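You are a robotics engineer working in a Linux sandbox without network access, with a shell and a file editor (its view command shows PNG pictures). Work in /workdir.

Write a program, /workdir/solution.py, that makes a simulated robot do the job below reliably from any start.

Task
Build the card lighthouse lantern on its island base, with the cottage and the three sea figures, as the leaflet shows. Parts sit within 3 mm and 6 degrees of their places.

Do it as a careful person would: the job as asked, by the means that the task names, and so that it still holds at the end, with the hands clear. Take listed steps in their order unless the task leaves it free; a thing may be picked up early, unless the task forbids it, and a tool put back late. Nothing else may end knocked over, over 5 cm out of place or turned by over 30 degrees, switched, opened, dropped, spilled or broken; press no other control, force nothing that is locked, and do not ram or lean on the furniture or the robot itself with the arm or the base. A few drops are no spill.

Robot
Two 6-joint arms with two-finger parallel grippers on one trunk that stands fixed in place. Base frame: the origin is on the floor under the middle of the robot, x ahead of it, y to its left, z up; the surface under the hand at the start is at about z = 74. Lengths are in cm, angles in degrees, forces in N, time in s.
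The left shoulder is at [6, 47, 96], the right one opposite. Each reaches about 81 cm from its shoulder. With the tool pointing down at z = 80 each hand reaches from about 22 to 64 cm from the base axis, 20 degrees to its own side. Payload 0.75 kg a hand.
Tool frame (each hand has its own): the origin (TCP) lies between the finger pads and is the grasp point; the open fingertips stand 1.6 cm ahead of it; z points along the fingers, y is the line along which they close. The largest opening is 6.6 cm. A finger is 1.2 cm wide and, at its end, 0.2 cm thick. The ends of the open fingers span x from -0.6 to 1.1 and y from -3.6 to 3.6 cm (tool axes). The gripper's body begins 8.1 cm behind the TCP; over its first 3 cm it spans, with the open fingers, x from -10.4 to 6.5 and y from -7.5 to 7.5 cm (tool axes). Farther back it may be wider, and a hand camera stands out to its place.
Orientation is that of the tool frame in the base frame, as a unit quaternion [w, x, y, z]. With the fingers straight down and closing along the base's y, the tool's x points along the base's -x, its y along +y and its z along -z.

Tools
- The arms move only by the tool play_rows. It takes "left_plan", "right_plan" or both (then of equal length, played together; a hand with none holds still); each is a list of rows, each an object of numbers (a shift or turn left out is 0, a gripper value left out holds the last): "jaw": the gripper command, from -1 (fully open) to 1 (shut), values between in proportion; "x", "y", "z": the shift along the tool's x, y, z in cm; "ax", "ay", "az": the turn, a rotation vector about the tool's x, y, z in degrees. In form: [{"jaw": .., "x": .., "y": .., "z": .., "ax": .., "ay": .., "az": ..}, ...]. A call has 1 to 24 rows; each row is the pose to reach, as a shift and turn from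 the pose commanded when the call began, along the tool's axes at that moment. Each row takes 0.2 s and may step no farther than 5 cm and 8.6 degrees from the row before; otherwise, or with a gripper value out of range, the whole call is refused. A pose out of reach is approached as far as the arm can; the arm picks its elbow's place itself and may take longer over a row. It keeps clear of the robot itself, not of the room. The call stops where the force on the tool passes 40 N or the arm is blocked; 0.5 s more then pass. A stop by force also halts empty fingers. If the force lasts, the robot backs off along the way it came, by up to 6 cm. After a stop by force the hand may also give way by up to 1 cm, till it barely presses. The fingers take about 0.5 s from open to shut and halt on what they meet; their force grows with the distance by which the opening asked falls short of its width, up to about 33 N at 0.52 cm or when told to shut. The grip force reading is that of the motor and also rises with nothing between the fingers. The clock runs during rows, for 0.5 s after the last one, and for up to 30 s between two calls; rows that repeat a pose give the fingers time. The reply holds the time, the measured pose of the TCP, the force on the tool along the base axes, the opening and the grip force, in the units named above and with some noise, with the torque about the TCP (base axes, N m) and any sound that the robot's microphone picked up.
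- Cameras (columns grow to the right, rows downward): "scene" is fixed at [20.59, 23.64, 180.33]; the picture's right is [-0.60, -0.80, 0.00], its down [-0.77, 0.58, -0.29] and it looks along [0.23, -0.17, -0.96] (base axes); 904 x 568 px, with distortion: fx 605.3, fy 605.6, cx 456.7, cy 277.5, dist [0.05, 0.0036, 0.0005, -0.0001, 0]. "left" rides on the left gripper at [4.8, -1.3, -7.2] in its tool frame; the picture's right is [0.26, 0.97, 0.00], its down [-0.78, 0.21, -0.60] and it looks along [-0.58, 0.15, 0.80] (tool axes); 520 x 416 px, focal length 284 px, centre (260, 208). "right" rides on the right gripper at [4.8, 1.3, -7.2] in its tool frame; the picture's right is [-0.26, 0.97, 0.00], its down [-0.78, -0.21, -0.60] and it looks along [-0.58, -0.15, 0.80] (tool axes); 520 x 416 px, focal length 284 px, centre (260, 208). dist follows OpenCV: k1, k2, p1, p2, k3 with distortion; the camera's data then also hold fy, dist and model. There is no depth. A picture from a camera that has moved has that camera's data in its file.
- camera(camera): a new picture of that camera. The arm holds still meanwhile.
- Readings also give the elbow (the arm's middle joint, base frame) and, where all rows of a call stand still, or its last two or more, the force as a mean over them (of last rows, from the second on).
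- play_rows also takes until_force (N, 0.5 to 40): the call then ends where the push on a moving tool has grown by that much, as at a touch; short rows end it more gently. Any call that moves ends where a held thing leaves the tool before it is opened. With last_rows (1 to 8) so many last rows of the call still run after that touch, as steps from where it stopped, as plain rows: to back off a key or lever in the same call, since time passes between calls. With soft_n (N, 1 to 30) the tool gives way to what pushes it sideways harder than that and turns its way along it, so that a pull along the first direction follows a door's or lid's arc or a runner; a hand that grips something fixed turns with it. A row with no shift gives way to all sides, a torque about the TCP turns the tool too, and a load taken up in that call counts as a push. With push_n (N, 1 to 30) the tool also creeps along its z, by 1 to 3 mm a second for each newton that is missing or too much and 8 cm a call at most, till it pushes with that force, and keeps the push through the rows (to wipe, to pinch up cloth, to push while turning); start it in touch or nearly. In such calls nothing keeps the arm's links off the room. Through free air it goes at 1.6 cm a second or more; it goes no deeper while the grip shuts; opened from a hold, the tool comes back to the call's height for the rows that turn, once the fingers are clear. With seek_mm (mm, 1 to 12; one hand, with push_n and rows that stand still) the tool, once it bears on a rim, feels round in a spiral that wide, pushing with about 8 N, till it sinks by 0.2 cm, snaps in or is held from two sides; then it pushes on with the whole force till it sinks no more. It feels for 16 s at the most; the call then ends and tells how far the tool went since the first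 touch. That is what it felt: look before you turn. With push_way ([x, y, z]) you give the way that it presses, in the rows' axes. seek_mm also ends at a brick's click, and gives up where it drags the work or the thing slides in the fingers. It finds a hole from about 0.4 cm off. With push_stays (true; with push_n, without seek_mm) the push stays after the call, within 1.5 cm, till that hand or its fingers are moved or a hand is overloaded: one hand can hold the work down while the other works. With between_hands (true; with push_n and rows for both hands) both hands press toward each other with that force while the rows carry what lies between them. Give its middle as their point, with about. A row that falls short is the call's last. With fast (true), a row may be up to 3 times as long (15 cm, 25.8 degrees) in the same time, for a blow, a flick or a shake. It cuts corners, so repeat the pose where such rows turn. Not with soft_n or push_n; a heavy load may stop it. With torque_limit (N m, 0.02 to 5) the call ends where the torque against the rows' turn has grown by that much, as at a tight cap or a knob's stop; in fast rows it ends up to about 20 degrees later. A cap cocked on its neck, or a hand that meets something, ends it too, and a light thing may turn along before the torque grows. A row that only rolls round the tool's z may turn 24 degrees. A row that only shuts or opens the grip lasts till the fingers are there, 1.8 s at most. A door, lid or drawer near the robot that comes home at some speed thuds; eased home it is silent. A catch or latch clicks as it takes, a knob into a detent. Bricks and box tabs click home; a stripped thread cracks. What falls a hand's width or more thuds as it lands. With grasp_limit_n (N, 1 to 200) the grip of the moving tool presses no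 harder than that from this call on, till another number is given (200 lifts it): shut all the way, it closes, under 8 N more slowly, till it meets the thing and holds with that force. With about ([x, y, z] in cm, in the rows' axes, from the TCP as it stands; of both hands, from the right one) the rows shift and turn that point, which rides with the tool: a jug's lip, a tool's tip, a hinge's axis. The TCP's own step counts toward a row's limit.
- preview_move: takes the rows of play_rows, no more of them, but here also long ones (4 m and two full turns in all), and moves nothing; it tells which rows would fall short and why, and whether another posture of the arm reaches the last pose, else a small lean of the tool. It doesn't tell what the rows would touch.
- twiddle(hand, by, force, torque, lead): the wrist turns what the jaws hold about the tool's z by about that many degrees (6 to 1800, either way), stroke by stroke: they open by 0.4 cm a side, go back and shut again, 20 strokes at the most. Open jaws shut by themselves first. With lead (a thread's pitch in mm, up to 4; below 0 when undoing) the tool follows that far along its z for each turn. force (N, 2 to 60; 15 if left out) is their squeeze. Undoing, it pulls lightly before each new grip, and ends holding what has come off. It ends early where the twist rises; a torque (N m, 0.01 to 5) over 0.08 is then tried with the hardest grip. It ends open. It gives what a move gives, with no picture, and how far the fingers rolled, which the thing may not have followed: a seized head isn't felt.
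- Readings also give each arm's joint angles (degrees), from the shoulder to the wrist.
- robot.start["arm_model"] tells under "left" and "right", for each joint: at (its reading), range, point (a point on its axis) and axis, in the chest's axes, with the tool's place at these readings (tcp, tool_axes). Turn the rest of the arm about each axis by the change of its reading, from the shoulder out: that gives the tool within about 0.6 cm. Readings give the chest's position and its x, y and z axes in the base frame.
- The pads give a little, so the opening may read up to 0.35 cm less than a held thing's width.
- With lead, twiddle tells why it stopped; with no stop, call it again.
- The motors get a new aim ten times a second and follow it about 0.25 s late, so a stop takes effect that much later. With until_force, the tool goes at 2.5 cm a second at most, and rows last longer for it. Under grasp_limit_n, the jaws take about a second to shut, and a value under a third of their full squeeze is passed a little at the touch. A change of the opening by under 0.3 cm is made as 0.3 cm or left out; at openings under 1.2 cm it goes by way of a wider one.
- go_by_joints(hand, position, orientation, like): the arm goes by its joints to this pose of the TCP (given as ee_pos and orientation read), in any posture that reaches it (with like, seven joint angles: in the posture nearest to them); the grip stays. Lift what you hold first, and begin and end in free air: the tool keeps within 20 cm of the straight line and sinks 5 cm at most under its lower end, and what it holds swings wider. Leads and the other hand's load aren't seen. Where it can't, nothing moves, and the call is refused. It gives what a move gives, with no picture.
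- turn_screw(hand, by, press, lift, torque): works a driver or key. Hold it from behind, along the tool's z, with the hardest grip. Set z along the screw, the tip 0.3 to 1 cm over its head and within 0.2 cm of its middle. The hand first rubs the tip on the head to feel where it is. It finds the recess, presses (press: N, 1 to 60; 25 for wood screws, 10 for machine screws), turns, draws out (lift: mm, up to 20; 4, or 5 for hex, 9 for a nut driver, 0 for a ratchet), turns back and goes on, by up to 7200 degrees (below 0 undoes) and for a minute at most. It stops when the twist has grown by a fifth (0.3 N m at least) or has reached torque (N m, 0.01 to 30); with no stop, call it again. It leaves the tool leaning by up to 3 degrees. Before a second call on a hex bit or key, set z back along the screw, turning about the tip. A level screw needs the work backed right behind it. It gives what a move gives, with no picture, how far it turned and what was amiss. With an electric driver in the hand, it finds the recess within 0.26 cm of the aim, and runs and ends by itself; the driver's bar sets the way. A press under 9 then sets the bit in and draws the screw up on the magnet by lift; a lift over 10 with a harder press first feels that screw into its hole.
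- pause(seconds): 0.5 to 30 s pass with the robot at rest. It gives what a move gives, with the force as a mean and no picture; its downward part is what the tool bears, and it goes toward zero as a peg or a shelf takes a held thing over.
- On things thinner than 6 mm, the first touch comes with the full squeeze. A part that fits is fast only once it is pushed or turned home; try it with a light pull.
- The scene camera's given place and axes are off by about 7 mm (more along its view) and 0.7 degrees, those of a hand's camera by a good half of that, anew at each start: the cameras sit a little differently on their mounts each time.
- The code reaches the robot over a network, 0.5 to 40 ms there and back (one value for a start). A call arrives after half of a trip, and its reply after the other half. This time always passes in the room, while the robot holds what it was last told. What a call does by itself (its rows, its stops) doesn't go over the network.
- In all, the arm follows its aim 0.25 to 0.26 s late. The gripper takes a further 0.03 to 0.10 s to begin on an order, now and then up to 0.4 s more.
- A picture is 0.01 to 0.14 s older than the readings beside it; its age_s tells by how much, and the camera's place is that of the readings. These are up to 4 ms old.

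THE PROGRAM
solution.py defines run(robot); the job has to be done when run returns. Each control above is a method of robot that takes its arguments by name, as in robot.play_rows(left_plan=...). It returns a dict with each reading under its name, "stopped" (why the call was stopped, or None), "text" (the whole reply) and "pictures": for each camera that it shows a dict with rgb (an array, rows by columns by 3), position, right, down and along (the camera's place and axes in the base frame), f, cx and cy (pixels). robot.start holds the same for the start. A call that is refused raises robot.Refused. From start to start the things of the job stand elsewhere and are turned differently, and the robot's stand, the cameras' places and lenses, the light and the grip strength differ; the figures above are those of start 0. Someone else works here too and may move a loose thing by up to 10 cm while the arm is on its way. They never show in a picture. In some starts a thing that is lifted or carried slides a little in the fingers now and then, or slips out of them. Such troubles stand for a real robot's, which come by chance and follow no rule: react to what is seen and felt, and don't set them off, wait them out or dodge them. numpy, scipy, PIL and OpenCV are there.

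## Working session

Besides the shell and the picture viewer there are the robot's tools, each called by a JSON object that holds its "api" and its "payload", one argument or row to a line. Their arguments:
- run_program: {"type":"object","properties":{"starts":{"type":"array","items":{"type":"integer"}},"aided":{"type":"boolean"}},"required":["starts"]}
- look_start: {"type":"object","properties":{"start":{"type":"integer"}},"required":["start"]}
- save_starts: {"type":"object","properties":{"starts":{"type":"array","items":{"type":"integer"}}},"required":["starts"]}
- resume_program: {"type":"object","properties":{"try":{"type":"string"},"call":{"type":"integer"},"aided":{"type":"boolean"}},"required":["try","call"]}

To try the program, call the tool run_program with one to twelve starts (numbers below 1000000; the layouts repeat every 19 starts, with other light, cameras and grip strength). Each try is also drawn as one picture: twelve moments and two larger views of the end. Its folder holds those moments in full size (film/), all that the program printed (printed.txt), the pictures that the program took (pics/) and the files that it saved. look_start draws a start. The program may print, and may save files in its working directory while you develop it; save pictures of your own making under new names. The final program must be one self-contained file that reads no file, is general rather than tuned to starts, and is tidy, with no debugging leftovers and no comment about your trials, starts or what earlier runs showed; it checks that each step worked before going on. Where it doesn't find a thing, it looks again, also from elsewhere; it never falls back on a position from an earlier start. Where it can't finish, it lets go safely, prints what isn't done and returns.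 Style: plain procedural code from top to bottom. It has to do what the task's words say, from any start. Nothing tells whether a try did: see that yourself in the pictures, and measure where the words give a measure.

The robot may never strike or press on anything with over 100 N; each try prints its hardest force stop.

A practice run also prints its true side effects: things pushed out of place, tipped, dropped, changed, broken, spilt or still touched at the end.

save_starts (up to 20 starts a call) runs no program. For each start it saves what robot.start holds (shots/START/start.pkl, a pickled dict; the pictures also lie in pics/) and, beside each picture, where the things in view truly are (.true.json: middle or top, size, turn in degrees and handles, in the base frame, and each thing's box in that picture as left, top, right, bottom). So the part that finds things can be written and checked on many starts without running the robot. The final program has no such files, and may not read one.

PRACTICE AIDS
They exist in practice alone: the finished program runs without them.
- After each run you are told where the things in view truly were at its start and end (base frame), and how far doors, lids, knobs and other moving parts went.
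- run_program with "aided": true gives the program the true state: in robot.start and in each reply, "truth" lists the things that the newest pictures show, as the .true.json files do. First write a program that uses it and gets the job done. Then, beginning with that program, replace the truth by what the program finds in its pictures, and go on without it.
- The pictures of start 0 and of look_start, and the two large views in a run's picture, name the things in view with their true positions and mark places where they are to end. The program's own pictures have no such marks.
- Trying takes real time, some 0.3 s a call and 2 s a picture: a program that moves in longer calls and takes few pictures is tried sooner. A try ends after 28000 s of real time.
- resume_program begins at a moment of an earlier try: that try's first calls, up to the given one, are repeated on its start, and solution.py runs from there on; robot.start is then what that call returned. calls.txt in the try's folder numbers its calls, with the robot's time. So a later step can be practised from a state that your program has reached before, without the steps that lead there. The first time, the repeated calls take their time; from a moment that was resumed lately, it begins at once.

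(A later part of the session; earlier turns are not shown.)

```bash
cd /workdir; cat dev/p5_plan.py dev/p6_grasp.py
```

```text
# ---------------------------------------------------------------- planning

def hull(points, margin):
    """A convex piece as the planes of its faces, moved out by a margin, and points along its edges."""
    shell = ConvexHull(points)
    ends = np.array(points)[shell.simplices]
    rims = np.linspace(ends, np.roll(ends, 1, 1), 4, endpoint=False).reshape(-1, 3)
    return np.unique(shell.equations.round(4), axis=0) - [0, 0, 0, margin], np.unique(rims.round(3), axis=0), margin


def box_corners(x0, x1, y0, y1, z0, z1):
    return [(x, y, z) for x in (x0, x1) for y in (y0, y1) for z in (z0, z1)]


PALM_PIECES = [hull(box_corners(*box), .5) for box in PALM]
FINGER_PIECES = [(sign, hull(np.unique(SHAPES[part + side]['tris'].reshape(-1, 3), axis=0), margin))
                 for part, margin in (('finger_', .05), ('knuckle_', .3)) for side, sign in (('a', 1), ('b', -1))]
SPARSE = {kind: shape['points'][np.unique(np.round(shape['points'] / .35), axis=0, return_index=True)[1]]
          for kind, shape in SHAPES.items()}
BULK = {kind: hull(SPARSE[kind][::3] if kind in ROUND else SPARSE[kind], 0) for kind in ROUND + CARDS + ('roof',)}


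def pieces_of(opening, load=None):
    """The gripper, and a load as (kind, grip), as convex pieces in the tool's frame."""
    placed = [(pose(), piece) for piece in PALM_PIECES]
    placed += [(pose(sign * opening / 2 * Y), piece) for sign, piece in FINGER_PIECES]
    if load:
        placed.append((load[1], BULK[load[0]]))
    planes = [piece[0] @ inv(T) for T, piece in placed]
    return dict(planes=np.vstack(planes).astype(np.float32), starts=np.cumsum([0] + [len(p) for p in planes[:-1]]),
                points=np.vstack([apply(T, piece[1]) for T, piece in placed]),
                margins=np.concatenate([np.full(len(piece[1]), piece[2]) for _, piece in placed]))


def pieces_now(hand):
    return pieces_of(hand['opening'], hand['load'] and (kind_of(hand['load']), hand['grip']))


def clutter(poses):
    """Points on things at these poses and on the card holders."""
    points = [apply(T, SPARSE[kind_of(name)]) for name, T in poses.items() if name != 'island']
    points += [apply(T, SPARSE[kind]) for kind, T, _ in holders()]
    return np.vstack([np.zeros((0, 3))] + points)


def standing(*left_out):
    held = [hand['load'] for hand in hands.values()]
    return {name: thing['pose'] for name, thing in things.items() if name not in left_out and name not in held}


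def arm_points(hand, q, pieces):
    """Points on a gripper, its load and the forearm."""
    T = true_tool(hand, q)
    elbow = apply(pose(hand['shoulder'], q[0] * Z) @ pose(turn=q[1] * Y), LINKS[2])
    forearm = np.linspace(elbow, T[:3, 3] - WRIST * T[:3, 2], 12)[:, None] + 3.5 * np.r_[np.eye(3), -np.eye(3)]
    return np.vstack([apply(T, pieces['points']), forearm.reshape(-1, 3)])


def clearance(T, pieces, points, grounded=True):
    """The free distance round the gripper at this pose, up to 3 cm."""
    own = apply(T, pieces['points'])
    room = min(3, (own[:, 2] - ground(own) - pieces['margins']).min()) if grounded else 3
    near = points[((points > own.min(0) - 3) & (points < own.max(0) + 3)).all(1)]
    if room > 0 and len(near):
        outside = (pieces['planes'] @ inv(T)).astype(np.float32) @ np.c_[near, np.ones(len(near))].T.astype(np.float32)
        room = min(room, np.maximum.reduceat(outside, pieces['starts']).min())
    return room


def leaning(azimuth, lean):
    """The tool pointing down and leaning towards an azimuth, with its camera behind."""
    return pose(turn=azimuth * Z) @ pose(turn=(180 - lean) * Y)


def raised(T, height):
    return pose(height * Z) @ T


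def detours(start, goal):
    """Ways between two postures: straight, over and round what lies between, and then by chance."""
    up, back = np.array([0, -1, .25, 0, .75, 0]), np.array([0, -1, 1.2, 0, -.2, 0])
    yield [goal]
    for rise, retreat in ((4, 0), (0, 8), (9, 0), (6, 10), (16, 0), (0, 22), (14, 14), (25, 10)):
        yield [q + rise * up + retreat * back for q in (start, goal)] + [goal]
    rng = np.random.default_rng(0)
    for _ in range(80):
        yield [q + rng.uniform(0, 20) * up + rng.uniform(0, 25) * back + rng.normal(0, 6, 6) for q in (start, goal)] + [goal]


def route(hand, goal):
    """Postures that lead to the goal clear of all things, of the other hand and of the bench, or None."""
    start, pieces, far = hand['q'], pieces_now(hand), other(hand)
    points, partner = clutter(standing()), arm_points(far, far['q'], pieces_now(far))

    def room(T):
        height = apply(T, pieces['points'])[:, 2].min() - MAT
        return np.array([clearance(T, pieces, points), clearance(T, pieces, partner, False) - .5, height - 4])

    def free(q, margin):
        T = true_tool(hand, q)
        near_ends = [np.minimum(spare, margin) - .25 + margin / 9 * norm(T[:3, 3] - end[:3, 3]) for end, spare in ends]
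        return (room(T) >= np.minimum(np.minimum(*near_ends), margin)).all()

    if min(clearance(raised(true_tool(hand, goal), -depth), pieces, partner, False) for depth in (0, 5)) < 2:
        return None
    ends = [(T, room(T)) for T in (true_tool(hand, start), true_tool(hand, goal))]
    for margin in (2.3, 1.3):
        for path in detours(start, goal):
            path = [np.clip(q, LOWEST, HIGHEST) for q in path[:-1]] + [goal]
            if all(free(q, margin) for a, b in zip([start] + path, path) for q in between(hand, a, b, 1.5, 5)):
                return path
    return None


def travel(hand, goal):
    """Move a hand through free air, if need be after the other one has made way."""
    for _ in range(2):
        path = route(hand, goal)
        note('travel', hand['side'], goal, path and len(path))  #DBG
        if path:
            return drive(hand, path)
        drive(other(hand), route(other(hand), other(hand)['rest']) or [])
    give_up(f"the {hand['side']} hand finds no free way")


def widen(hand):
    """Open an empty hand fully, out of its camera's way, where there is room for that."""
    if hand['jaw'] > -1 and clearance(hand['tool'], pieces_of(WIDEST), clutter(standing())) > .5:
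        set_jaws(hand, WIDEST)


def park(hand):
    if norm(hand['q'] - hand['rest']) > 8:
        travel(hand, hand['rest'])


def vantages(hand, target, distances, leans, avoid=np.zeros((0, 3))):
    """Free poses from which the hand's camera has the target between its fingers, with their costs."""
    pieces, points = pieces_of(WIDEST), clutter(standing())
    ray = hand['mount'][:3, :3] @ unit(np.array([0, -.12, 1]))
    options = []
    for azimuth in range(-120, 121, 15):
        for lean in leans:
            for rank, distance in enumerate(distances):
                T = leaning(azimuth, lean)
                T[:3, 3] = target - apply(T, hand['mount'][:3, 3] + distance * ray)
                cost = strain(posture(hand, T)) + .3 * rank
                if cost < 2.5 and clearance(T, pieces, points) > 1.5 and clearance(T, pieces, avoid, False) > 2.5:
                    options.append((cost, T))
    return sorted(options, key=lambda option: option[0])


def inspect(hand, target, distance, lean, nth, thorough):
    """Search a place on the bench with a hand's camera, if the hand can get a view of it."""
    options = vantages(hand, np.array(target), (distance, distance + 5), (lean, lean + 15))
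    if options:
        travel(hand, posture_for(hand, options[min(nth, len(options) - 1)][1]))
        widen(hand)
        view = look(hand)
        review(view)
        if thorough:
            discover(view, tumbled=True)


def survey():
    """Look where parts were last, then over the whole bench from ever new places, until all are found."""
    rounds = [(32, 5, 0, ((52, 8), (36, 12), (38, 36), (62, 34))),
              (24, 0, 0, ((52, 18), (34, 6), (34, 28), (46, 42), (62, 6), (66, 28))),
              (26, 20, 3, ((48, 10), (32, 18), (40, 44), (62, 16), (64, 42)))]
    while world['leads']:
        lead = world['leads'].pop()
        for distance, lean, nth in ((30, 5, 0), (26, 15, 4)):
            if missing():
                inspect(hands['left' if lead[1] > -3 else 'right'], lead, distance, lean, nth, nth > 0)
    for number, (distance, lean, nth, spots) in enumerate(rounds):
        for hand in hands.values():
            for x, y in spots:
                if missing():
                    park(other(hand))
                    inspect(hand, (x, y * np.sign(hand['shoulder'][1]), MAT), distance, lean, nth, number > 0)
    world['leads'].clear()


# ---------------------------------------------------------------- seats and grips

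def seat(spot, z, entry, support='island', yaw=0, lead=.45, clear=0, drops=(0,)):
    """A part's place on the island, with the heights over it at which it enters, is clear and may be let go.

    The part is lined up by its lead above the entry.
    """
    return dict(pose=pose((*spot, z), yaw * Z), entry=entry, lead=lead, clear=max(entry + lead + 1.5, clear + 2),
                drops=drops, support=support, final=True)


COTTAGE = np.mean(GABLE_SLOTS, axis=0)
NOTCH = 1.97
LANTERN = DECK + 5 * DRUM['h'] + GALLERY['deck']
SEATS = {
    'gable a': seat(GABLE_SLOTS[0], DECK - 1, 1, yaw=90),
    'gable b': seat(GABLE_SLOTS[1], DECK - 1, 1, yaw=90),
    'wall a': seat(COTTAGE + (1.92, 0), DECK, 4.9, drops=(0, .7, 1.4)),
    'wall b': seat(COTTAGE - (1.92, 0), DECK, 4.9, drops=(0, .7, 1.4)),
    'roof': seat(COTTAGE, DECK + 3.65, 1.15, clear=2.6),
    **{name: seat(SPIGOT, DECK + k * DRUM['h'], .6, (('island',) + ROUND)[k]) for k, name in enumerate(ROUND[:6])},
    'light': seat(SPIGOT, LANTERN, .6, 'gallery', clear=1.1),
    'glazing': seat(SPIGOT, LANTERN, .6, 'gallery', lead=2.9),
    'dome': seat(SPIGOT, LANTERN + GLAZING['top'] - DOME['z0'], .55, 'glazing'),
    **{name: seat(spot, DECK - 1, 1) for name, spot in FIGURE_SLOTS.items()}}

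# The point of the tool that meets a part, and for each kind its width and the places where it may be met.
CONTACT = np.array([.36, 0, 1.15])
GRIPS = dict(
    gable=(.2, [(0, 0, 5.3)]), wall=(.2, [(0, y, 3.35) for y in (0, -1.3, 1.3)]), roof=(1.55, [(0, 0, 4.25)]),
    **{name: (2 * radius - .22, [(0, 0, 2.)]) for name, radius in zip(ROUND, DRUMS)},
    gallery=(5.66, [(0, 0, 1.2)]), light=(2.4, [(0, 0, 1.6)]), glazing=(3.99, [(0, 0, 3.85)]),
    dome=(4.6, [(0, 0, 1.35)]), whale=(.2, [(0, 0, 3.5)]), seahorse=(.2, [(0, 0, 4.9)]), boat=(.2, [(0, 0, 4.5)]))


def seated(name):
    return things.get(name, {}).get('seated', False)


def seat_of(name):
    """Where a part belongs, going by the part that bears it where that is in place."""
    entry = SEATS[name]
    if seated(entry['support']):
        T = things[entry['support']]['pose'] @ inv(SEATS[entry['support']]['pose']) @ entry['pose']
        return dict(entry, pose=T)
    return dict(entry, pose=things['island']['pose'] @ entry['pose'])


def spins(kind):
    """The turns about its upright axis that leave a part as it was."""
    count = 24 if kind in ROUND else 1 if kind in FIGURE_SLOTS else 2
    return [pose(turn=360 * k / count * Z) for k in range(count)]


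def grips(kind):
    """Poses of the tool on a part, and what speaks against each."""
    azimuths = (0,) if kind in ROUND else (0, 90) if kind == 'roof' else (90, -90) if kind in FIGURE_SLOTS else (90,)
    leans = np.r_[-175:-60:10, -60:61:5, 65:180:10] if kind in ROUND else np.r_[-60:61:5]
    return [(pose(place) @ leaning(azimuth, lean) @ pose(-CONTACT), .1 * bool(k) + .4 * (min(abs(lean), 90) / 45) ** 2)
            for k, place in enumerate(GRIPS[kind][1]) for azimuth in azimuths for lean in leans]


def loose_opening(kind):
    return min(GRIPS[kind][0] + 1.2, WIDEST)


def way_out(T):
    """The upward direction in which open fingers leave a part."""
    return unit(Z - T[2, 1] * T[:3, 1])


def awkwardness(hand, T, pieces, points, clear, worst=np.inf):
    """What speaks against the tool coming down to this pose from so far above it."""
    if T[2, 2] > -.35 or abs(T[2, 1]) > .6:
        return np.inf
    cost = strain(posture(hand, T) - hand['error'][:6]) + 4 * T[2, 1] ** 2
    if cost < worst:
        above = pose(clear * way_out(T)) @ T
        cost += strain(posture(hand, above) - hand['error'][:6]) / 2
        cost += sum(2 * np.exp(-norm(gap(T, failed) / np.repeat([6, 25], 3)) ** 2) for failed in hand['failures'])
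    if cost < worst:
        room = min(clearance(T, pieces, points), clearance(above, pieces, points))
        return cost + 2 * max(.9 - room, 0) ** 2 if room > .1 else np.inf
    return np.inf


def best_spin(hand, kind, T, grip, pieces, points, clear):
    """The least awkward of the tool poses that hold a part at pose T in this grip."""
    best = (np.inf, T @ grip)
    for spin in spins(kind):
        cost = awkwardness(hand, T @ spin @ grip, pieces, points, clear, best[0])
        best = min(best, (cost, T @ spin @ grip), key=lambda entry: entry[0])
    return best


def ratings(kind, T, scene, clear, heights=(0,)):
    """For each hand and grip, how awkward it is to take or leave a part at this pose."""
    pieces, points = pieces_of(loose_opening(kind)), clutter(scene)
    if kind == 'roof':
        points = np.vstack([points, apply(T, SPARSE[kind][SPARSE[kind][:, 2] < 3])])
    return np.array([[min(best_spin(hand, kind, raised(T, h), grip, pieces, points, clear - h)[0] + .2 * h for h in heights)
                      + cost / 2 for grip, cost in grips(kind)] for hand in hands.values()])


def free_spots(scene):
    """Three spots on the mat, well apart and away from all things."""
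    points, spots = clutter(scene), []
    grid = apply(things['island']['pose'], [(x, y, 0) for x in range(-16, 8, 2) for y in range(-14, 29, 2) if x < -12 or y > 18])
    merit = np.minimum(norm(grid[:, None, :2] - points[::5, :2], axis=-1).min(1, initial=99), 9) - .04 * norm(grid[:, :2] - (38, 4), axis=1)
    for _ in range(3):
        spots.append(grid[merit.argmax()])
        merit[norm(grid - spots[-1], axis=1) < 9] = -9
    return spots


def resting_places(name, scene):
    """Free places where a part may be set down, to be taken anew."""
    kind, kit = kind_of(name), things['island']['pose']
    if kind in CARDS:
        free = [figure for figure in FIGURE_SLOTS if kind in FIGURE_SLOTS and figure != kind
                and all(norm(T[:2, 3] - seat_of(figure)['pose'][:2, 3]) > 2 for T in scene.values() if T is not kit)]
        return [dict(seat_of(figure), final=False) for figure in free]
    if kind == 'roof':
        turns = [pose(turn=yaw * Z) for yaw in range(0, 180, 45)]
    else:
        turns = [pose()] + [pose(turn=yaw * Z) @ pose(turn=90 * Y) for yaw in range(0, 360, 45)] * bool(things[name]['pose'][2, 2] < .5)
    places = []
    for spot in free_spots(scene):
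        for T in turns:
            shift = spot - apply(T, SHAPES[kind]['centre']) * (1, 1, 0) - apply(T, SPARSE[kind])[:, 2].min() * Z
            places.append(dict(seat((0, 0), 0, 0, clear=1), pose=pose(shift) @ T, final=False))
    return places


def plan(name, scene, early=None):
    """The next move of a part on its way to the seat: cost, hand, grip and the place to leave it.

    Where no good grip serves both ends, the part goes by way of one or two resting places.  With an
    early scene, it has to go to a resting place now, and on to its seat in the later scene.
    """
    kind, goal = kind_of(name), seat_of(name)
    last = ratings(kind, goal['pose'], scene, goal['clear'], goal['drops'])
    first = ratings(kind, things[name]['pose'], early or scene, 4)
    options = [] if early else [((first + last).min(), first + last, goal)]
    if early or options[0][0] > 4:
        places = resting_places(name, {**scene, **(early or {})} if kind in CARDS else early or scene)
        stages = [ratings(kind, place['pose'], scene, place['clear']) for place in places]
        onward = [(stage + last).min() for stage in stages]
        for stage, direct, place in zip(stages, onward, places):
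            rest = min(direct, min((stage + second).min() + cost + 2 for second, cost in zip(stages, onward)))
            options.append(((first + stage).min() + rest + 1.5, first + stage, place))
    cost, table, place = min(options, key=lambda option: option[0], default=(np.inf, first, goal))
    side, number = np.unravel_index(table.argmin(), table.shape)
    return cost, list(hands.values())[side], grips(kind)[number][0], place


def scene_before(name):
    """The bench as it will be when a part's turn comes."""
    before = STEPS[:STEPS.index(name)]
    return {**standing(name), **{done: seat_of(done)['pose'] for done in before}}
```

```bash
cd /workdir; cat dev/p7_work.py
```

```text
# ---------------------------------------------------------------- taking and leaving

def holding(hand):
    width = GRIPS[kind_of(hand['load'])][0]
    return max(width - .6, .035) < hand['opening'] < width + .3


def hover(hand, T, height):
    """The pose, so far out of a grip, from which the nimble joints alone bring the tool down to pose T."""
    q = posture_for(hand, T)
    return true_tool(hand, q + nimble_step(hand, q, height * way_out(T), apply(T, CONTACT)))


def approach(hand, name, grip):
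    """Look at a part from close by and bring the open fingers round it. Returns the tool's pose on the part."""
    kind = kind_of(name)
    pieces, points = pieces_of(loose_opening(kind)), clutter(standing(name))
    hold = inv(things[name]['pose']) @ best_spin(hand, kind, things[name]['pose'], grip, pieces, points, 4)[1]
    T = things[name]['pose'] @ hold
    hand['failures'].append(T)
    way, focus = way_out(T), pose(CONTACT)
    wide = min(clearance(pose(h * way) @ T, pieces_of(WIDEST), points) for h in (0, 4)) > .7
    opening = WIDEST if wide else loose_opening(kind)
    if opening < hand['opening']:
        set_jaws(hand, opening)
    travel(hand, posture_for(hand, pose(4 * way - 3 * T[:3, 2]) @ T))
    set_jaws(hand, opening)
    for attempt in range(3):
        view, planned = look(hand), T
        if not confirm([view], name):
            forget(name)
        review(view)
        T = things[name]['pose'] @ hold if name in things else pose()
        if world['leads'] or norm(gap(T, planned) / np.repeat([2, 12], 3)) > 1:
            hand['failures'].pop()
            give_up(f'things by the {kind} are not where they were')
        if attempt and norm(astray(hand, hover(hand, T, 2.6), focus)) < .5:
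            break
        steer(hand, hover(hand, T, 2.6), focus, .2, way)
    tolerance = np.array((.2, .07, .2) if kind in CARDS else (.15, .12, .15))
    for height in (1.7, .8, 0, 0, 0):
        point = apply(hand['tool'], CONTACT)
        ease(hand, apply(T, CONTACT) + height * way - point, point)
        note('   descent', astray(hand, pose(height * way) @ T, focus))  #DBG
        if norm(astray(hand, T, focus) / tolerance) < 1:
            break
    return hold


def take(hand, name, grip):
    """Grip a part and lift it."""
    kind, hold = kind_of(name), approach(hand, name, grip)
    miss = gap(inv(hand['tool']) @ things[name]['pose'] @ hold @ pose(CONTACT), pose(CONTACT))
    note('  grasp miss', miss, truth(name))  #DBG
    if norm(miss[:3]) > .6:
        give_up(f'the hand did not reach the {kind}')
    set_jaws(hand, 0, 200 if kind in CARDS else 10)
    hand.update(load=name, grip=pose(CONTACT + miss[:3] * (1, 0, 1), miss[3:] * Y) @ pose(-CONTACT) @ inv(hold))
    note('  gripped', name, hand['opening'])  #DBG
    if not holding(hand):
        doubt(name, .3, 5)
        let_go(hand)
        give_up(f'the {kind} was not gripped')
    if things[name].pop('racked', False):
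        world['empty holders'].append((holder_of(kind), things[name]['pose'], None))
    believe(name, hand['tool'] @ hand['grip'], .02, .3)
    doubt_grip(hand)
    if not half_in(name):
        creep(hand, 3.5 * Z, foot(hand))
    hand['failures'].clear()


def foot(hand):
    return things[hand['load']]['pose'][:3, 3]


def neighbours(name, T):
    """The two gables or parts of the tower that are nearest to a pose."""
    distances = {part: norm(middle(part) - T[:3, 3]) for part in filter(seated, GABLES + ROUND) if part != name}
    return sorted((part for part in distances if distances[part] < 6.5), key=distances.get)[:2]


def insight(hand, tool, name, fixed):
    """How much a picture from this pose of a hand tells about a part's place against fixed things."""
    view, bodies = dict(hand['lens'], pose=tool @ hand['mount']), scenery(hand, tool)
    spread = np.zeros((6, 6))
    for names in ([name], fixed):
        points, _, normals, _ = outline(view, [b for b in bodies if b['name'] in names],
                                        [b for b in bodies if b['name'] not in names], 6, np.array([-2., 2.]))
        J = np.einsum('ni,nij->nj', normals, flow(view, points, things[name]['pose'][:3, 3]))
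        spread += inv(J.T @ J + inv(spread_of(.5, 5)))
    return inv(spread + spread_of(.01, .2))


def post_watch(hand, name, T):
    """Bring the free hand's camera to where it best sees a part meet its place, the tool at pose T.

    Returns the hands that watch.
    """
    far, spot = other(hand), (T @ hand['grip'])[:3, 3]
    sweep = np.vstack([arm_points(hand, posture_for(hand, raised(T, h)), pieces_now(hand)) for h in (0, 4, 8)])
    fixed = ['island'] + neighbours(name, T @ hand['grip'])
    for distances, leans in (((17, 21, 26), (5, 20, 35)), ((26, 33), (20, 35, 50))):
        hand['tool'] = raised(T, 1)
        things[name]['pose'] = hand['tool'] @ hand['grip']
        own, options = insight(hand, hand['tool'], name, fixed), []
        for cost, tool in vantages(far, spot + 1.5 * Z, distances, leans, sweep)[:40]:
            spread = inv(own + insight(far, tool, name, fixed))
            options.append((cost + 40 * np.sqrt(np.trace(spread[:3, :3]) + np.trace(spread[3:5, 3:5]) * .05 ** 2), tool))
        refresh()
        for cost, tool in sorted(options, key=lambda option: option[0])[:4]:
            path = route(far, posture_for(far, tool))
            note('  watch', cost, tool[:3, 3] - spot, path and len(path))  #DBG
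            if path:
                drive(far, path)
                widen(far)
                return [hand, far]
    park(far)
    widen(far)
    return [hand, far]


def watch(eyes, name):
    """Look at a part, and at what it joins, with these hands."""
    views = [look(hand) for hand in eyes]
    for part in neighbours(name, things[name]['pose']):
        for view in views:
            sight(view, part)
    return confirm(views, name)


def check_load(eyes):
    """Make sure of how the part lies in the hand: it may have slid."""
    hand = eyes[0]
    for scale in (4, 8, 8):
        if holding(hand) and watch(eyes, hand['load']):
            return
        doubt_grip(hand, scale)
    give_up(f"the {kind_of(hand['load'])} is not seen in the hand")


def check_support(eyes, name):
    """Make sure that the part which is to bear the held one is still there."""
    views = [look(hand) for hand in eyes]
    if not any(sight(view, name) for view in views) and any(vanished(view, name) for view in views):
        if confirm(views, name) is False:
            forget(name)
            give_up(f'the {name} has left its place')


def doubt_gables(name):
    """A wall or the roof may have tipped the gables within the play of their slots."""
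    if name in WALLS + ('roof',):
        for gable in filter(seated, GABLES):
            doubt(gable, 0, (0, 1.3, 0))


def aim(hand, height):
    """The pose of the tool that has the held part so high over its place.

    The ribs under the roof have to pass between the gables' tips before they can draw them upright.
    """
    support, place = hand['target']
    if hand['load'] == 'roof' and height > .5:
        place = pose(sum(apply(off_seat(name), 7 * Z)[0] for name in filter(seated, GABLES)) / 2 * Y) @ place
    return raised(things[support]['pose'] @ place @ inv(hand['grip']), height)


def miss(hand, height):
    """The way from the held part to so high over its place."""
    return (aim(hand, height) @ hand['grip'])[:3, 3] - foot(hand)


def stir(hand, height, level, rounds):
    """Circle waist and wrist about the held part's place, so that from a rim it slips down to a level."""
    J, centre, drift = leverage(hand, foot(hand))[:2, [0, 4]], hand['command'], np.zeros(2)
    for k in range(6 * rounds):
        drift = np.clip(drift + .3 * np.linalg.solve(J.T @ J + .002 * np.eye(2), J.T @ miss(hand, height)[:2]), -.6, .6)
        phase = np.radians(60 * k)
        waist, wrist = drift + (1 + k / 16) * np.array([.5 * np.sin(phase), -.8 * np.cos(phase)])
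        glide(hand, centre + (waist, 0, 0, 0, wrist, 0))
        note('    stir', k, miss(hand, height))  #DBG
        if foot(hand)[2] < level:
            break
    return foot(hand)[2] < level


def lower(hand, height, guided=True, rounds=2):
    """Lower the held part in short steps, straight at its place or on the shoulder's arc. Returns whether it got down."""
    while miss(hand, height)[2] < -.12:
        way = miss(hand, height)
        drop = way[2] / np.ceil(-way[2] / .9)
        level = foot(hand)[2] + drop + .13
        ease(hand, np.r_[way[:2], drop] if guided else drop * slant(hand, foot(hand)), foot(hand))
        note('  lowered' if guided else '  dipped', hand['load'], miss(hand, height))  #DBG
        if guided and miss(hand, height)[2] > -.25:
            break
        if foot(hand)[2] > level and not stir(hand, height, level, rounds):
            return False
    return True


def line_up(hand, gate, lead):
    """Ease the held part on to the arc along which the shoulder will lower it to a height, by a lead above that."""
    for _ in range(4):
        arc = slant(hand, foot(hand))
        way = miss(hand, gate) + lead * arc
        note('  lining', hand['load'], way - way[2] * arc, way[2])  #DBG
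        if norm(way - way[2] * arc) < .06 and abs(way[2]) < .25:
            break
        ease(hand, way, foot(hand))


def poise(eyes, place):
    """Hold the part over the mouth of its place, on the arc along which the shoulder will lower it there."""
    hand, kind = eyes[0], kind_of(eyes[0]['load'])
    tolerance = np.array((.045, .045, .22) if kind in CARDS else (.06, .06, .22))
    for _ in range(5):
        check_load(eyes)
        q = posture_for(hand, aim(hand, place['entry']))
        q[1] += place['lead'] / leverage(hand, foot(hand))[2, 1]
        if strain(q) == np.inf:
            give_up(f'the {kind} has turned in the hand')
        frame = pose(foot(hand))
        frame[:3, 2] = slant(hand, foot(hand))
        T, focus = true_tool(hand, q), inv(hand['tool']) @ frame
        note('  seen', hand['load'], astray(hand, T, focus), gap(T, hand['tool'])[3:], truth(hand['load']))  #DBG
        if norm(astray(hand, T, focus) / tolerance) < 1.3:
            return
        steer(hand, T, focus, tolerance)


def enter(eyes, place):
    """Bring the held part into the mouth of its place."""
    hand = eyes[0]
    for _ in range(4):
        poise(eyes, place)
        for lead in np.arange(place['lead'], .4, -.8)[1:]:
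            line_up(hand, place['entry'], lead)
        if lower(hand, max(place['entry'] - .35, 0), False, 4 if kind_of(hand['load']) in CARDS else 2):
            return
        ease(hand, miss(hand, place['entry'] + place['lead'] + .5)[2] * slant(hand, foot(hand)), foot(hand))
        doubt_grip(hand)
        doubt_gables(hand['load'])
    give_up(f"the {kind_of(hand['load'])} does not go in")


def interlock(eyes):
    """Bring the notches of the held wall down over the gables. Raised far, it would draw them out."""
    hand = eyes[0]
    lower(hand, NOTCH + 1)
    for _ in range(4):
        watch(eyes, hand['load'])
        note('  straddling', miss(hand, NOTCH), truth(hand['load']))  #DBG
        if miss(hand, NOTCH)[2] > .3:
            break
        line_up(hand, NOTCH, .4)
        if lower(hand, NOTCH - .35, False, 1):
            break
        ease(hand, .4 * slant(hand, foot(hand)), foot(hand))
        doubt_grip(hand, 2)


def plumb(hand):
    """The joints have play: draw the held part, and with it those below, straight over its place on the island."""
    for _ in range(3):
        way = ((things['island']['pose'] @ SEATS[hand['load']]['pose'])[:3, 3] - foot(hand)) * (1, 1, 0)
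        note('  plumb', hand['load'], way)  #DBG
        if norm(way) < .1:
            break
        ease(hand, way, foot(hand))
    for name in filter(seated, ROUND):
        doubt(name, (.06, .06, 0), 0)


def choose_place(hand, places):
    """The first of some places that the held part can be put in, with the tool's pose there and the drop left.

    If there is none, the part is set down as it is held.
    """
    kind = kind_of(hand['load'])
    pieces, points = pieces_of(loose_opening(kind)), clutter(standing())
    for place in places:
        options = [(*best_spin(hand, kind, raised(place['pose'], drop), inv(hand['grip']), pieces, points, place['clear'] - drop), drop)
                   for drop in place['drops']]
        cost, T, drop = min(options, key=lambda option: option[0] + .2 * option[2])
        if cost < np.inf:
            return place, T, drop
    put_down(hand)
    give_up(f'the {kind} was held askew')


def second_looks(eyes, name):
    """Look at a part as the hands stand, then from other places. Yields each time whether it has been seen."""
    seen = watch(eyes, name)
    yield seen
    for hand in hands.values():
        for _, T in vantages(hand, middle(name), (19, 25), (30, 15, 45))[:1]:
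            travel(hand, posture_for(hand, T))
            widen(hand)
            seen = watch([hand], name) or seen
            yield seen


def off_seat(name):
    """A part's pose in the frame of its seat."""
    return inv(seat_of(name)['pose']) @ things[name]['pose']


def half_in(name):
    """Whether a part is a wall that stands between the gables, where it may only go down."""
    return name in WALLS and norm(off_seat(name)[:2, 3]) < 1 and off_seat(name)[2, 3] < NOTCH + 1


def verify(eyes, name, T, final=True):
    """Make sure that a part is to be seen about pose T and, if that is final, that it sits in its seat."""
    believe(name, T, .15, 3)
    for seen in second_looks(eyes, name):
        offset = off_seat(name)
        note('  left', name, seen, offset[:3, 3], angle(offset[:3, 2], Z), truth(name))  #DBG
        if seen and (not final or norm(offset[:3, 3]) < .28 and angle(offset[:3, 2], Z) < 5.5):
            things[name].update(seated=final, score=2)
            return
    things[name]['seated'] = False
    if not seen:
        forget(name)
    give_up(f'the {kind_of(name)} is not where it was put')


def leave(hand, places):
    """Lower the held part into a place, let go and see whether it sits there."""
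    name, (place, T, drop) = hand['load'], choose_place(hand, places)
    support = things[place['support']]
    target = inv(support['pose']) @ raised(T, -drop) @ hand['grip']
    hand['target'] = place['support'], target
    if half_in(name):
        eyes = post_watch(hand, name, T)
    else:
        travel(hand, posture_for(hand, aim(hand, place['clear'] + .5)))
        doubt_grip(hand)
        eyes = post_watch(hand, name, T)
        come_in(hand, aim(hand, place['clear']))
        if place['support'] != 'island':
            check_support(eyes, place['support'])
        enter(eyes, place)
    if name in WALLS:
        interlock(eyes)
    lower(hand, drop)
    doubt_gables(name)
    if watch(eyes, name) and miss(hand, drop)[2] < -.25:
        lower(hand, drop)
    if place['final'] and kind_of(name) not in CARDS:
        plumb(hand)
    note('  in', name, miss(hand, drop), hand['q'], truth(name))  #DBG
    let_go(hand)
    doubt_gables(name)
    verify(eyes, name, support['pose'] @ target, place['final'])
    if place['final'] and name in ROUND:
        pin(name, support['pose'] @ target, (.05, .05, .015), (.2, .2, 90))


def put_down(hand):
    """Set the held part down on the mat just as it is held."""
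    name, pieces, points = hand['load'], pieces_now(hand), clutter(standing())
    options = []
    for spot in free_spots(standing()):
        for yaw in range(0, 360, 30):
            T = pose(spot, yaw * Z) @ pose(-middle(name)) @ hand['tool']
            T = raised(T, MAT + .2 - (apply(T, pieces['points'])[:, 2] - pieces['margins']).min())
            options.append((awkwardness(hand, T, pieces, points, 4), T))
    cost, T = min(options, key=lambda option: option[0])
    if cost == np.inf:
        give_up(f'there is no room to put the {kind_of(name)} down')
    travel(hand, posture_for(hand, raised(T, 4)))
    come_in(hand, T)
    let_go(hand)
    forget(name)


def let_go(hand):
    name, hand['load'] = hand['load'], None
    set_jaws(hand, loose_opening(kind_of(name)))
    creep(hand, 4 * way_out(hand['tool']), apply(hand['tool'], CONTACT))
    widen(hand)
```

```bash
cd /workdir; cat dev/p9_run.py dev/p9_main.py dev/hooks.py; cat tmp/d7.py; cat tmp/pl.py; cat dev/full.py; cat tmp/lg.sh
```

```text
# ---------------------------------------------------------------- the job

def begin(robot):
    for state in (hands, things, world):
        state.clear()
    unknowns = max(rows.stop for rows in ROWS.values())
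    world.update({'robot': robot, 'spread': np.zeros((unknowns, unknowns)), 'empty holders': [], 'leads': []})
    for side in ('left', 'right'):
        shoulder = np.add(robot.start['arm_model'][side]['point'][1], robot.start['chest position'])
        signs = np.where([1, 0, 0, 1, 0, 1], -np.sign(shoulder[1]), 1)
        hands[side] = dict(side=side, shoulder=shoulder, signs=signs, error=np.zeros(18), load=None, jaw=-1., sag=SAG,
                           failures=[])
        world['spread'][ROWS[side], ROWS[side]] = np.diag(ARM_DOUBT ** 2)
    take_readings(robot.start)
    for side, hand in hands.items():
        view, outward = view_of(robot.start['pictures'][side]), np.sign(hand['shoulder'][1])
        mount = inv(hand['tool']) @ view['pose']
        hand.update(mount=mount, lens=view, mount_spread=spread_of(.35, .25), seen_at=hand['q'],
                    rest=posture(hand, pose((33, 33 * outward, 98)) @ leaning(-25 * outward, 10)))
        find_mount(hand, view)
    for hand in hands.values():
        glide(hand, hand['q'] + SAG)


def sort_cards():
    """Of two equal cards, take first the one that stands in the way of the other."""
    for a, b in (GABLES, WALLS):
        if middle(a)[1] > middle(b)[1]:
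            first, second = things[a]['pose'], things[b]['pose']
            believe(a, second, .2, 1.5)
            believe(b, first, .2, 1.5)


def laden():
    return next((hand for hand in hands.values() if hand['load']), None)


def move(name, scene, early=None):
    """Take a part and put it in its seat, or in a resting place on its way there."""
    cost, hand, grip, place = plan(name, scene, early)
    note('PLAN', name, cost, hand['side'], angle(-Z, grip[:3, 2]), place['final'], place['pose'][:3, 3])  #DBG
    if cost == np.inf:
        give_up(f'the {kind_of(name)} cannot be reached')
    hand['place'] = place
    take(hand, name, grip)
    leave(hand, [place])


def make_room(turn):
    """Move out now any later part that the growing model would put out of reach."""
    for name in loose():
        if name != turn and kind_of(name) not in CARDS and not things[name].get('reachable'):
            things[name]['reachable'] = True
            scene = scene_before(name)
            cost = plan(name, scene)[0]
            note('  outlook', name, cost)  #DBG
            if cost > 5 and plan(name, scene, standing(name))[0] < cost - 1:
                move(name, scene, standing(name))


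def advance(name):
    """Do what is next for the part whose turn it is."""
    hand = laden()
    if hand:
        places = [hand['place']] * (hand['load'] == name or not hand['place']['final'])
        leave(hand, places + resting_places(hand['load'], standing()))
        return
    if world['leads'] or name not in things:
        survey()
    if name not in things:
        give_up(f'the {kind_of(name)} is not found')
    make_room(name)
    move(name, standing(name))


def recover():
    """After a setback, get both hands under control and up into free air."""
    for hand in hands.values():
        if hand['command'] is None:
            glide(hand, hand['q'] + SAG)
        name = hand['load']
        if name and not holding(hand):
            let_go(hand)
            doubt(name, .5, 8)
            if not confirm([look(hand), look(other(hand))], name):
                forget(name)
        for _ in range(2):
            if clearance(hand['tool'], pieces_now(hand), clutter(standing())) < 1.5:
                creep(hand, 3.5 * way_out(hand['tool']), apply(hand['tool'], CONTACT))


def take_stock():
    """Find the island and the parts."""
    survey()
    for n in things: note('FOUND', n, middle(n), turn_of(things[n]['pose']), things[n]['score'], truth(n))  #DBG
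    if set(missing()) & {'island', *GABLES, *WALLS}:
        give_up('not found: ' + ', '.join(missing()))
    pin('island', things['island']['pose'], .001, .001)
    sort_cards()


def succeeds(step, *arguments):
    try:
        step(*arguments)
    except (RuntimeError, world['robot'].Refused) as trouble:
        print('Setback:', trouble)
        note('TROUBLE', trouble)  #DBG
        return False
    return True


def undone():
    return [name for name in STEPS if not seated(name)]


def build():
    """Take the steps in their order, until all are done or one has failed too often. A vain search counts fourfold."""
    tries = dict.fromkeys(STEPS, 0)
    while undone() and tries[undone()[0]] < 9:
        name = undone()[0]
        lost = name not in things
        if not succeeds(advance, name):
            succeeds(recover)
        tries[name] += 4 if lost and name not in things else 1


def look_over():
    """See that cottage and tower still stand, by the parts that top them."""
    for name in ('roof', 'dome'):
        verify([], name, things[name]['pose'])


def run(robot):
    begin(robot)
    if succeeds(take_stock) or succeeds(recover) and succeeds(take_stock):
        build()
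        if not undone() and not succeeds(look_over):
            succeeds(recover)
            build()
    for hand in hands.values():
        if hand['load'] and not succeeds(put_down, hand):
            succeeds(let_go, hand)
        succeeds(park, hand)
    print('Not done: ' + ', '.join(undone()) if undone() else 'The lighthouse, the cottage and the figures are in place.')


import pickle as _pk, time as _tm, os as _os
_D = dict(n=0, t0=_tm.time(), t=0, truth={}, calls=0, log=None)
_NAME={'widest tower drum':'drum1','wide tower drum':'drum2','medium tower drum':'drum3','narrow tower drum':'drum4','narrowest tower drum':'drum5','tower gallery':'gallery','battery tea light':'light','lantern glazing':'glazing','lantern dome':'dome','cottage roof':'roof','cottage gable':'gable','cottage wall':'wall','whale figure':'whale','seahorse figure':'seahorse','boat figure':'boat'}
def _fmt(x):
    if isinstance(x, (float, np.floating)): return f'{x:.2f}'
    if isinstance(x, np.ndarray): return '[' + ' '.join(f'{v:.2f}' for v in x.ravel()) + ']'
    return str(x)
def note(*a):
    print(f"{_D['calls']}|{_D['t']:.0f}|{_tm.time()-_D['t0']:.0f}", *map(_fmt, a), file=_D['log'], flush=True)
def state():
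    return dict(hands={s: {k: (v.copy() if isinstance(v, np.ndarray) else v) for k, v in h.items() if k != 'lens'} for s, h in hands.items()},
                things={n: {k: v for k, v in t.items() if k != 'shape'} for n, t in things.items()},
                world=_pk.loads(_pk.dumps({k: v for k, v in world.items() if k != 'robot'})))
def keep(view):
    _D['n'] += 1
    note('PIC', _D['n'], view['hand']['side'], view['gain'])
    _pk.dump(dict(state(), image=view['image'].astype('u1'), side=view['hand']['side'], f=view['f'], centre=view['centre'], gain=view['gain'], truth=_D['truth']), open(f"s{_D['n']:03d}.pk", 'wb'))
def truth(name):
    c = [t for t in _D['truth'] or [] if _NAME.get(t['name']) == kind_of(name)]
    if not c or name not in things: return None
    t = min(c, key=lambda t: norm(middle(name) - t['centre']))
    return t['centre'], t['yaw'], t['tilt']
class _Spy:
    def __init__(self, robot): self.r = robot; self.start = robot.start; self.Refused = robot.Refused; _D['truth'] = robot.start.get('truth')
    def __getattr__(self, k):
        def call(**kw):
            r = getattr(self.r, k)(**kw); _D['calls'] += 1; _D['t'] = r.get('t', _D['t']); _D['truth'] = r.get('truth', _D['truth']); _D['last'] = r
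            if k == 'camera' and _D['n'] == 2: note('CAMKEYS', list(r), r['text'][:300])
            extra = [l for l in r['text'].split('\n') if any(w in l.lower() for w in ('sound', 'heard', 'short', 'left the', 'microphone'))]
            if extra: note('TEXT', extra)
            return r
        return call
_run = run
def run(robot):
    _D.update(log=open('log.txt', 'w'), t0=_tm.time(), n=0, calls=0)
    try:
        _run(_Spy(robot))
    finally:
        note('END'); _pk.dump(state(), open('end.pk', 'wb'))
import sys; sys.path.insert(0,'/workdir/dev')
from full import *
restore(folder('28_42')+'/end.pk')
I=things['island']['pose']; print(I[:3,3])
for n in CARDS[2:]: print(n,middle(n),turn_of(things[n]['pose']))
for s,h in hands.items(): print(s,h['error'],h['failures'])
scene=standing('whale'); goal=seat_of('whale')
G=grips('whale'); print([round(angle(-Z,g[0][:3,2])) for g in G])
print('first',ratings('whale',things['whale']['pose'],scene,4))
print('last',ratings('whale',goal['pose'],scene,goal['clear']))
for p in resting_places('whale',scene): print(p['pose'][:3,3],ratings('whale',p['pose'],scene,p['clear']))
pieces,points=pieces_of(loose_opening('whale')),clutter(scene)
for s,h in hands.items():
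  for g,c in G:
    T=goal['pose']@g; q=posture(h,T)-h['error'][:6]
    r=clearance(T,pieces,points)
    if r>-.3: print(s,np.round(T[:3,2],2),np.round(T[:3,0],1),q,round(strain(q),2),round(r,2),round(clearance(pose(goal['clear']*way_out(T))@T,pieces,points),2))
import sys; sys.path.insert(0,'/workdir/dev')
from full import *
QUIET[0]=True
NAME={'widest tower drum':'drum1','wide tower drum':'drum2','medium tower drum':'drum3','narrow tower drum':'drum4','narrowest tower drum':'drum5','tower gallery':'gallery','battery tea light':'light','lantern glazing':'glazing','lantern dome':'dome','cottage roof':'roof','cottage gable':'gable'}
for s in map(int,sys.argv[1:]):
    T={}; gab=[]
    for f in glob.glob(f'/workdir/shots/{s}/pics/*.true.json'):
        j=json.load(open(f)); j=j if isinstance(j,list) else j.get('things',j)
        for t in j:
            if NAME.get(t['name'])=='gable': gab.append(tuple(t['centre']))
            elif t['name'] in NAME: T[NAME[t['name']]]=t
    restore(folder('26_32')+'/s010.pk')
    for h in hands.values(): h['error']*=0; h['failures']=[]; h['load']=None
    off=np.array([*(np.array(min(gab))[:2]-(60.5,-30.5)),0])
    for n,t in things.items():
        if n=='island' or kind_of(n) in CARDS: t['pose']=pose(off)@t['pose']
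    for n,t in T.items():
        R=pose(turn=(t['yaw']+90)*Z)@pose(turn=(90 if t['tilt']==90 else 0)*Y)
        P=pose(np.array(t['centre'])-apply(R,SHAPES[n]['centre']))@R
        things[n]=dict(shape=SHAPES[n],name=n,pose=raised(P,-afloat(n,P)))
    out=[]; t0=time.time()
    def move(name,scene,early=None):
        c,h,g,p=plan(name,scene,early)
        out.append(f"{name.replace('drum','d').replace(' ','')[:6]}{'' if p['final'] else '*'}:{h['side'][0]}{c:.1f}")
        if c==np.inf: raise RuntimeError
        if things[name].pop('racked',False): world['empty holders'].append((holder_of(kind_of(name)),things[name]['pose'],None))
        things[name].update(pose=p['pose'],seated=p['final'])
    try:
        for name in STEPS:
            for k in range(5):
                if seated(name): break
                make_room(name); move(name,standing(name))
    except RuntimeError: out.append('FAIL')
    print(s,round(time.time()-t0),' '.join(out),flush=True)
# dev loader: whole program without hooks; restore() a saved state
import os,sys,pickle,json,time,glob
sys.path.insert(0,'/workdir/dev'); sys.path.insert(0,'/workdir/tmp')
import build
from zoom import pack,load
QUIET=[False]
def _fmt(x):
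    if isinstance(x,(float,np.floating)): return f'{x:.2f}'
    if isinstance(x,np.ndarray): return '['+' '.join(f'{v:.2f}' for v in x.ravel())+']'
    return str(x)
def note(*a):
    if not QUIET[0]: print(*map(_fmt,a))
def keep(v): pass
def truth(n): return None
exec(compile(build.source(main=None,hooks=False),'sol','exec'))
np.set_printoptions(precision=2,suppress=True,linewidth=170)
def restore(f):
    d=load(f)
    for s,k in((hands,'hands'),(things,'things'),(world,'world')): s.clear(); s.update(d[k])
    for n,t in things.items(): t['shape']=SHAPES[kind_of(n)]
    refresh()
    if 'image' in d:
        h=hands[d['side']]
        return dict(image=d['image'].astype('f4'),f=d['f'],centre=d['centre'],gain=d['gain'],hand=h,pose=h['tool']@h['mount'],truth=d['truth'])
def upright(im): return np.ascontiguousarray(im[::-1,::-1]) if im.shape[1]/im.shape[0]==1.25 else im
def overlay(view,movers,others,s=1.,box=None,reach=2.5):
    im=cv2.resize(view['image'][:,:,::-1].astype('u1'),None,fx=s,fy=s,interpolation=cv2.INTER_CUBIC)
    pts,n,off,g,w=edge_offsets(view,movers,others,reach,3)
    for p,o,gg in zip(project(view,pts)[0],off,g):
        col=(0,255,0) if gg>.3 and abs(o)<1.2 else (0,0,255)
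        cv2.circle(im,tuple(int(v) for v in ((p+.5)*s-.5)*16),int(16*(.6+s/8)),col,-1,cv2.LINE_AA,4)
    if box is not None:
        if box is True:
            px=project(view,pts)[0]; box=(*(px.min(0)-12),*(px.max(0)+12)) if len(px) else (0,0,50,50)
        x0,y0,x1,y1=[max(0,int(v*s)) for v in box]; im=im[y0:y1,x0:x1]
    return np.ascontiguousarray(im[::-1,::-1]) if view['image'].shape[1]==520 else im
def show(view,names,s=1.,box=None):
    B=scenery(view['hand']); return overlay(view,[b for b in B if b['name'] in names],[b for b in B if b['name'] not in names],s,box)
def render(view,bodies):
    h,w=view['image'].shape[:2]; out=[]
    for y in range(0,h,16):
        out.append(cast(view,np.stack(np.meshgrid(np.arange(w)*1.,np.arange(y,min(h,y+16))*1.),-1),bodies)[1])
    return upright(np.vstack(out)[:,:,::-1].astype('u1'))
def label(im,t): im=np.ascontiguousarray(im); cv2.putText(im,str(t),(3,14),0,.5,(0,255,255),1,cv2.LINE_AA); return im
def raw(f,s=1.):
    return label(cv2.resize(upright(load(f)['image'][:,:,::-1]),None,fx=s,fy=s,interpolation=cv2.INTER_AREA if s<1 else cv2.INTER_CUBIC),os.path.basename(f)[:-3]+' '+load(f)['side'][0])
def folder(a):
    r,_,s=a.partition('_'); return sorted(glob.glob(f'/workdir/runs/{int(r):03d}_start{s or "*"}'))[0]
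#!/bin/bash
# lg.sh run_start [pattern-to-start] [exclude] [end pattern]
IFS=_ read r s <<< "$1"
f=$(ls -d /workdir/runs/$(printf %03d $r)_start${s:-*} | head -1)/log.txt
sed -n "/${2:-PLAN}/,/${4:-END}/{p;/${4:-END}/q}" $f | grep -v -E "${3:- sight | PIC |travel|identify|steer}" | cut -c1-170
```

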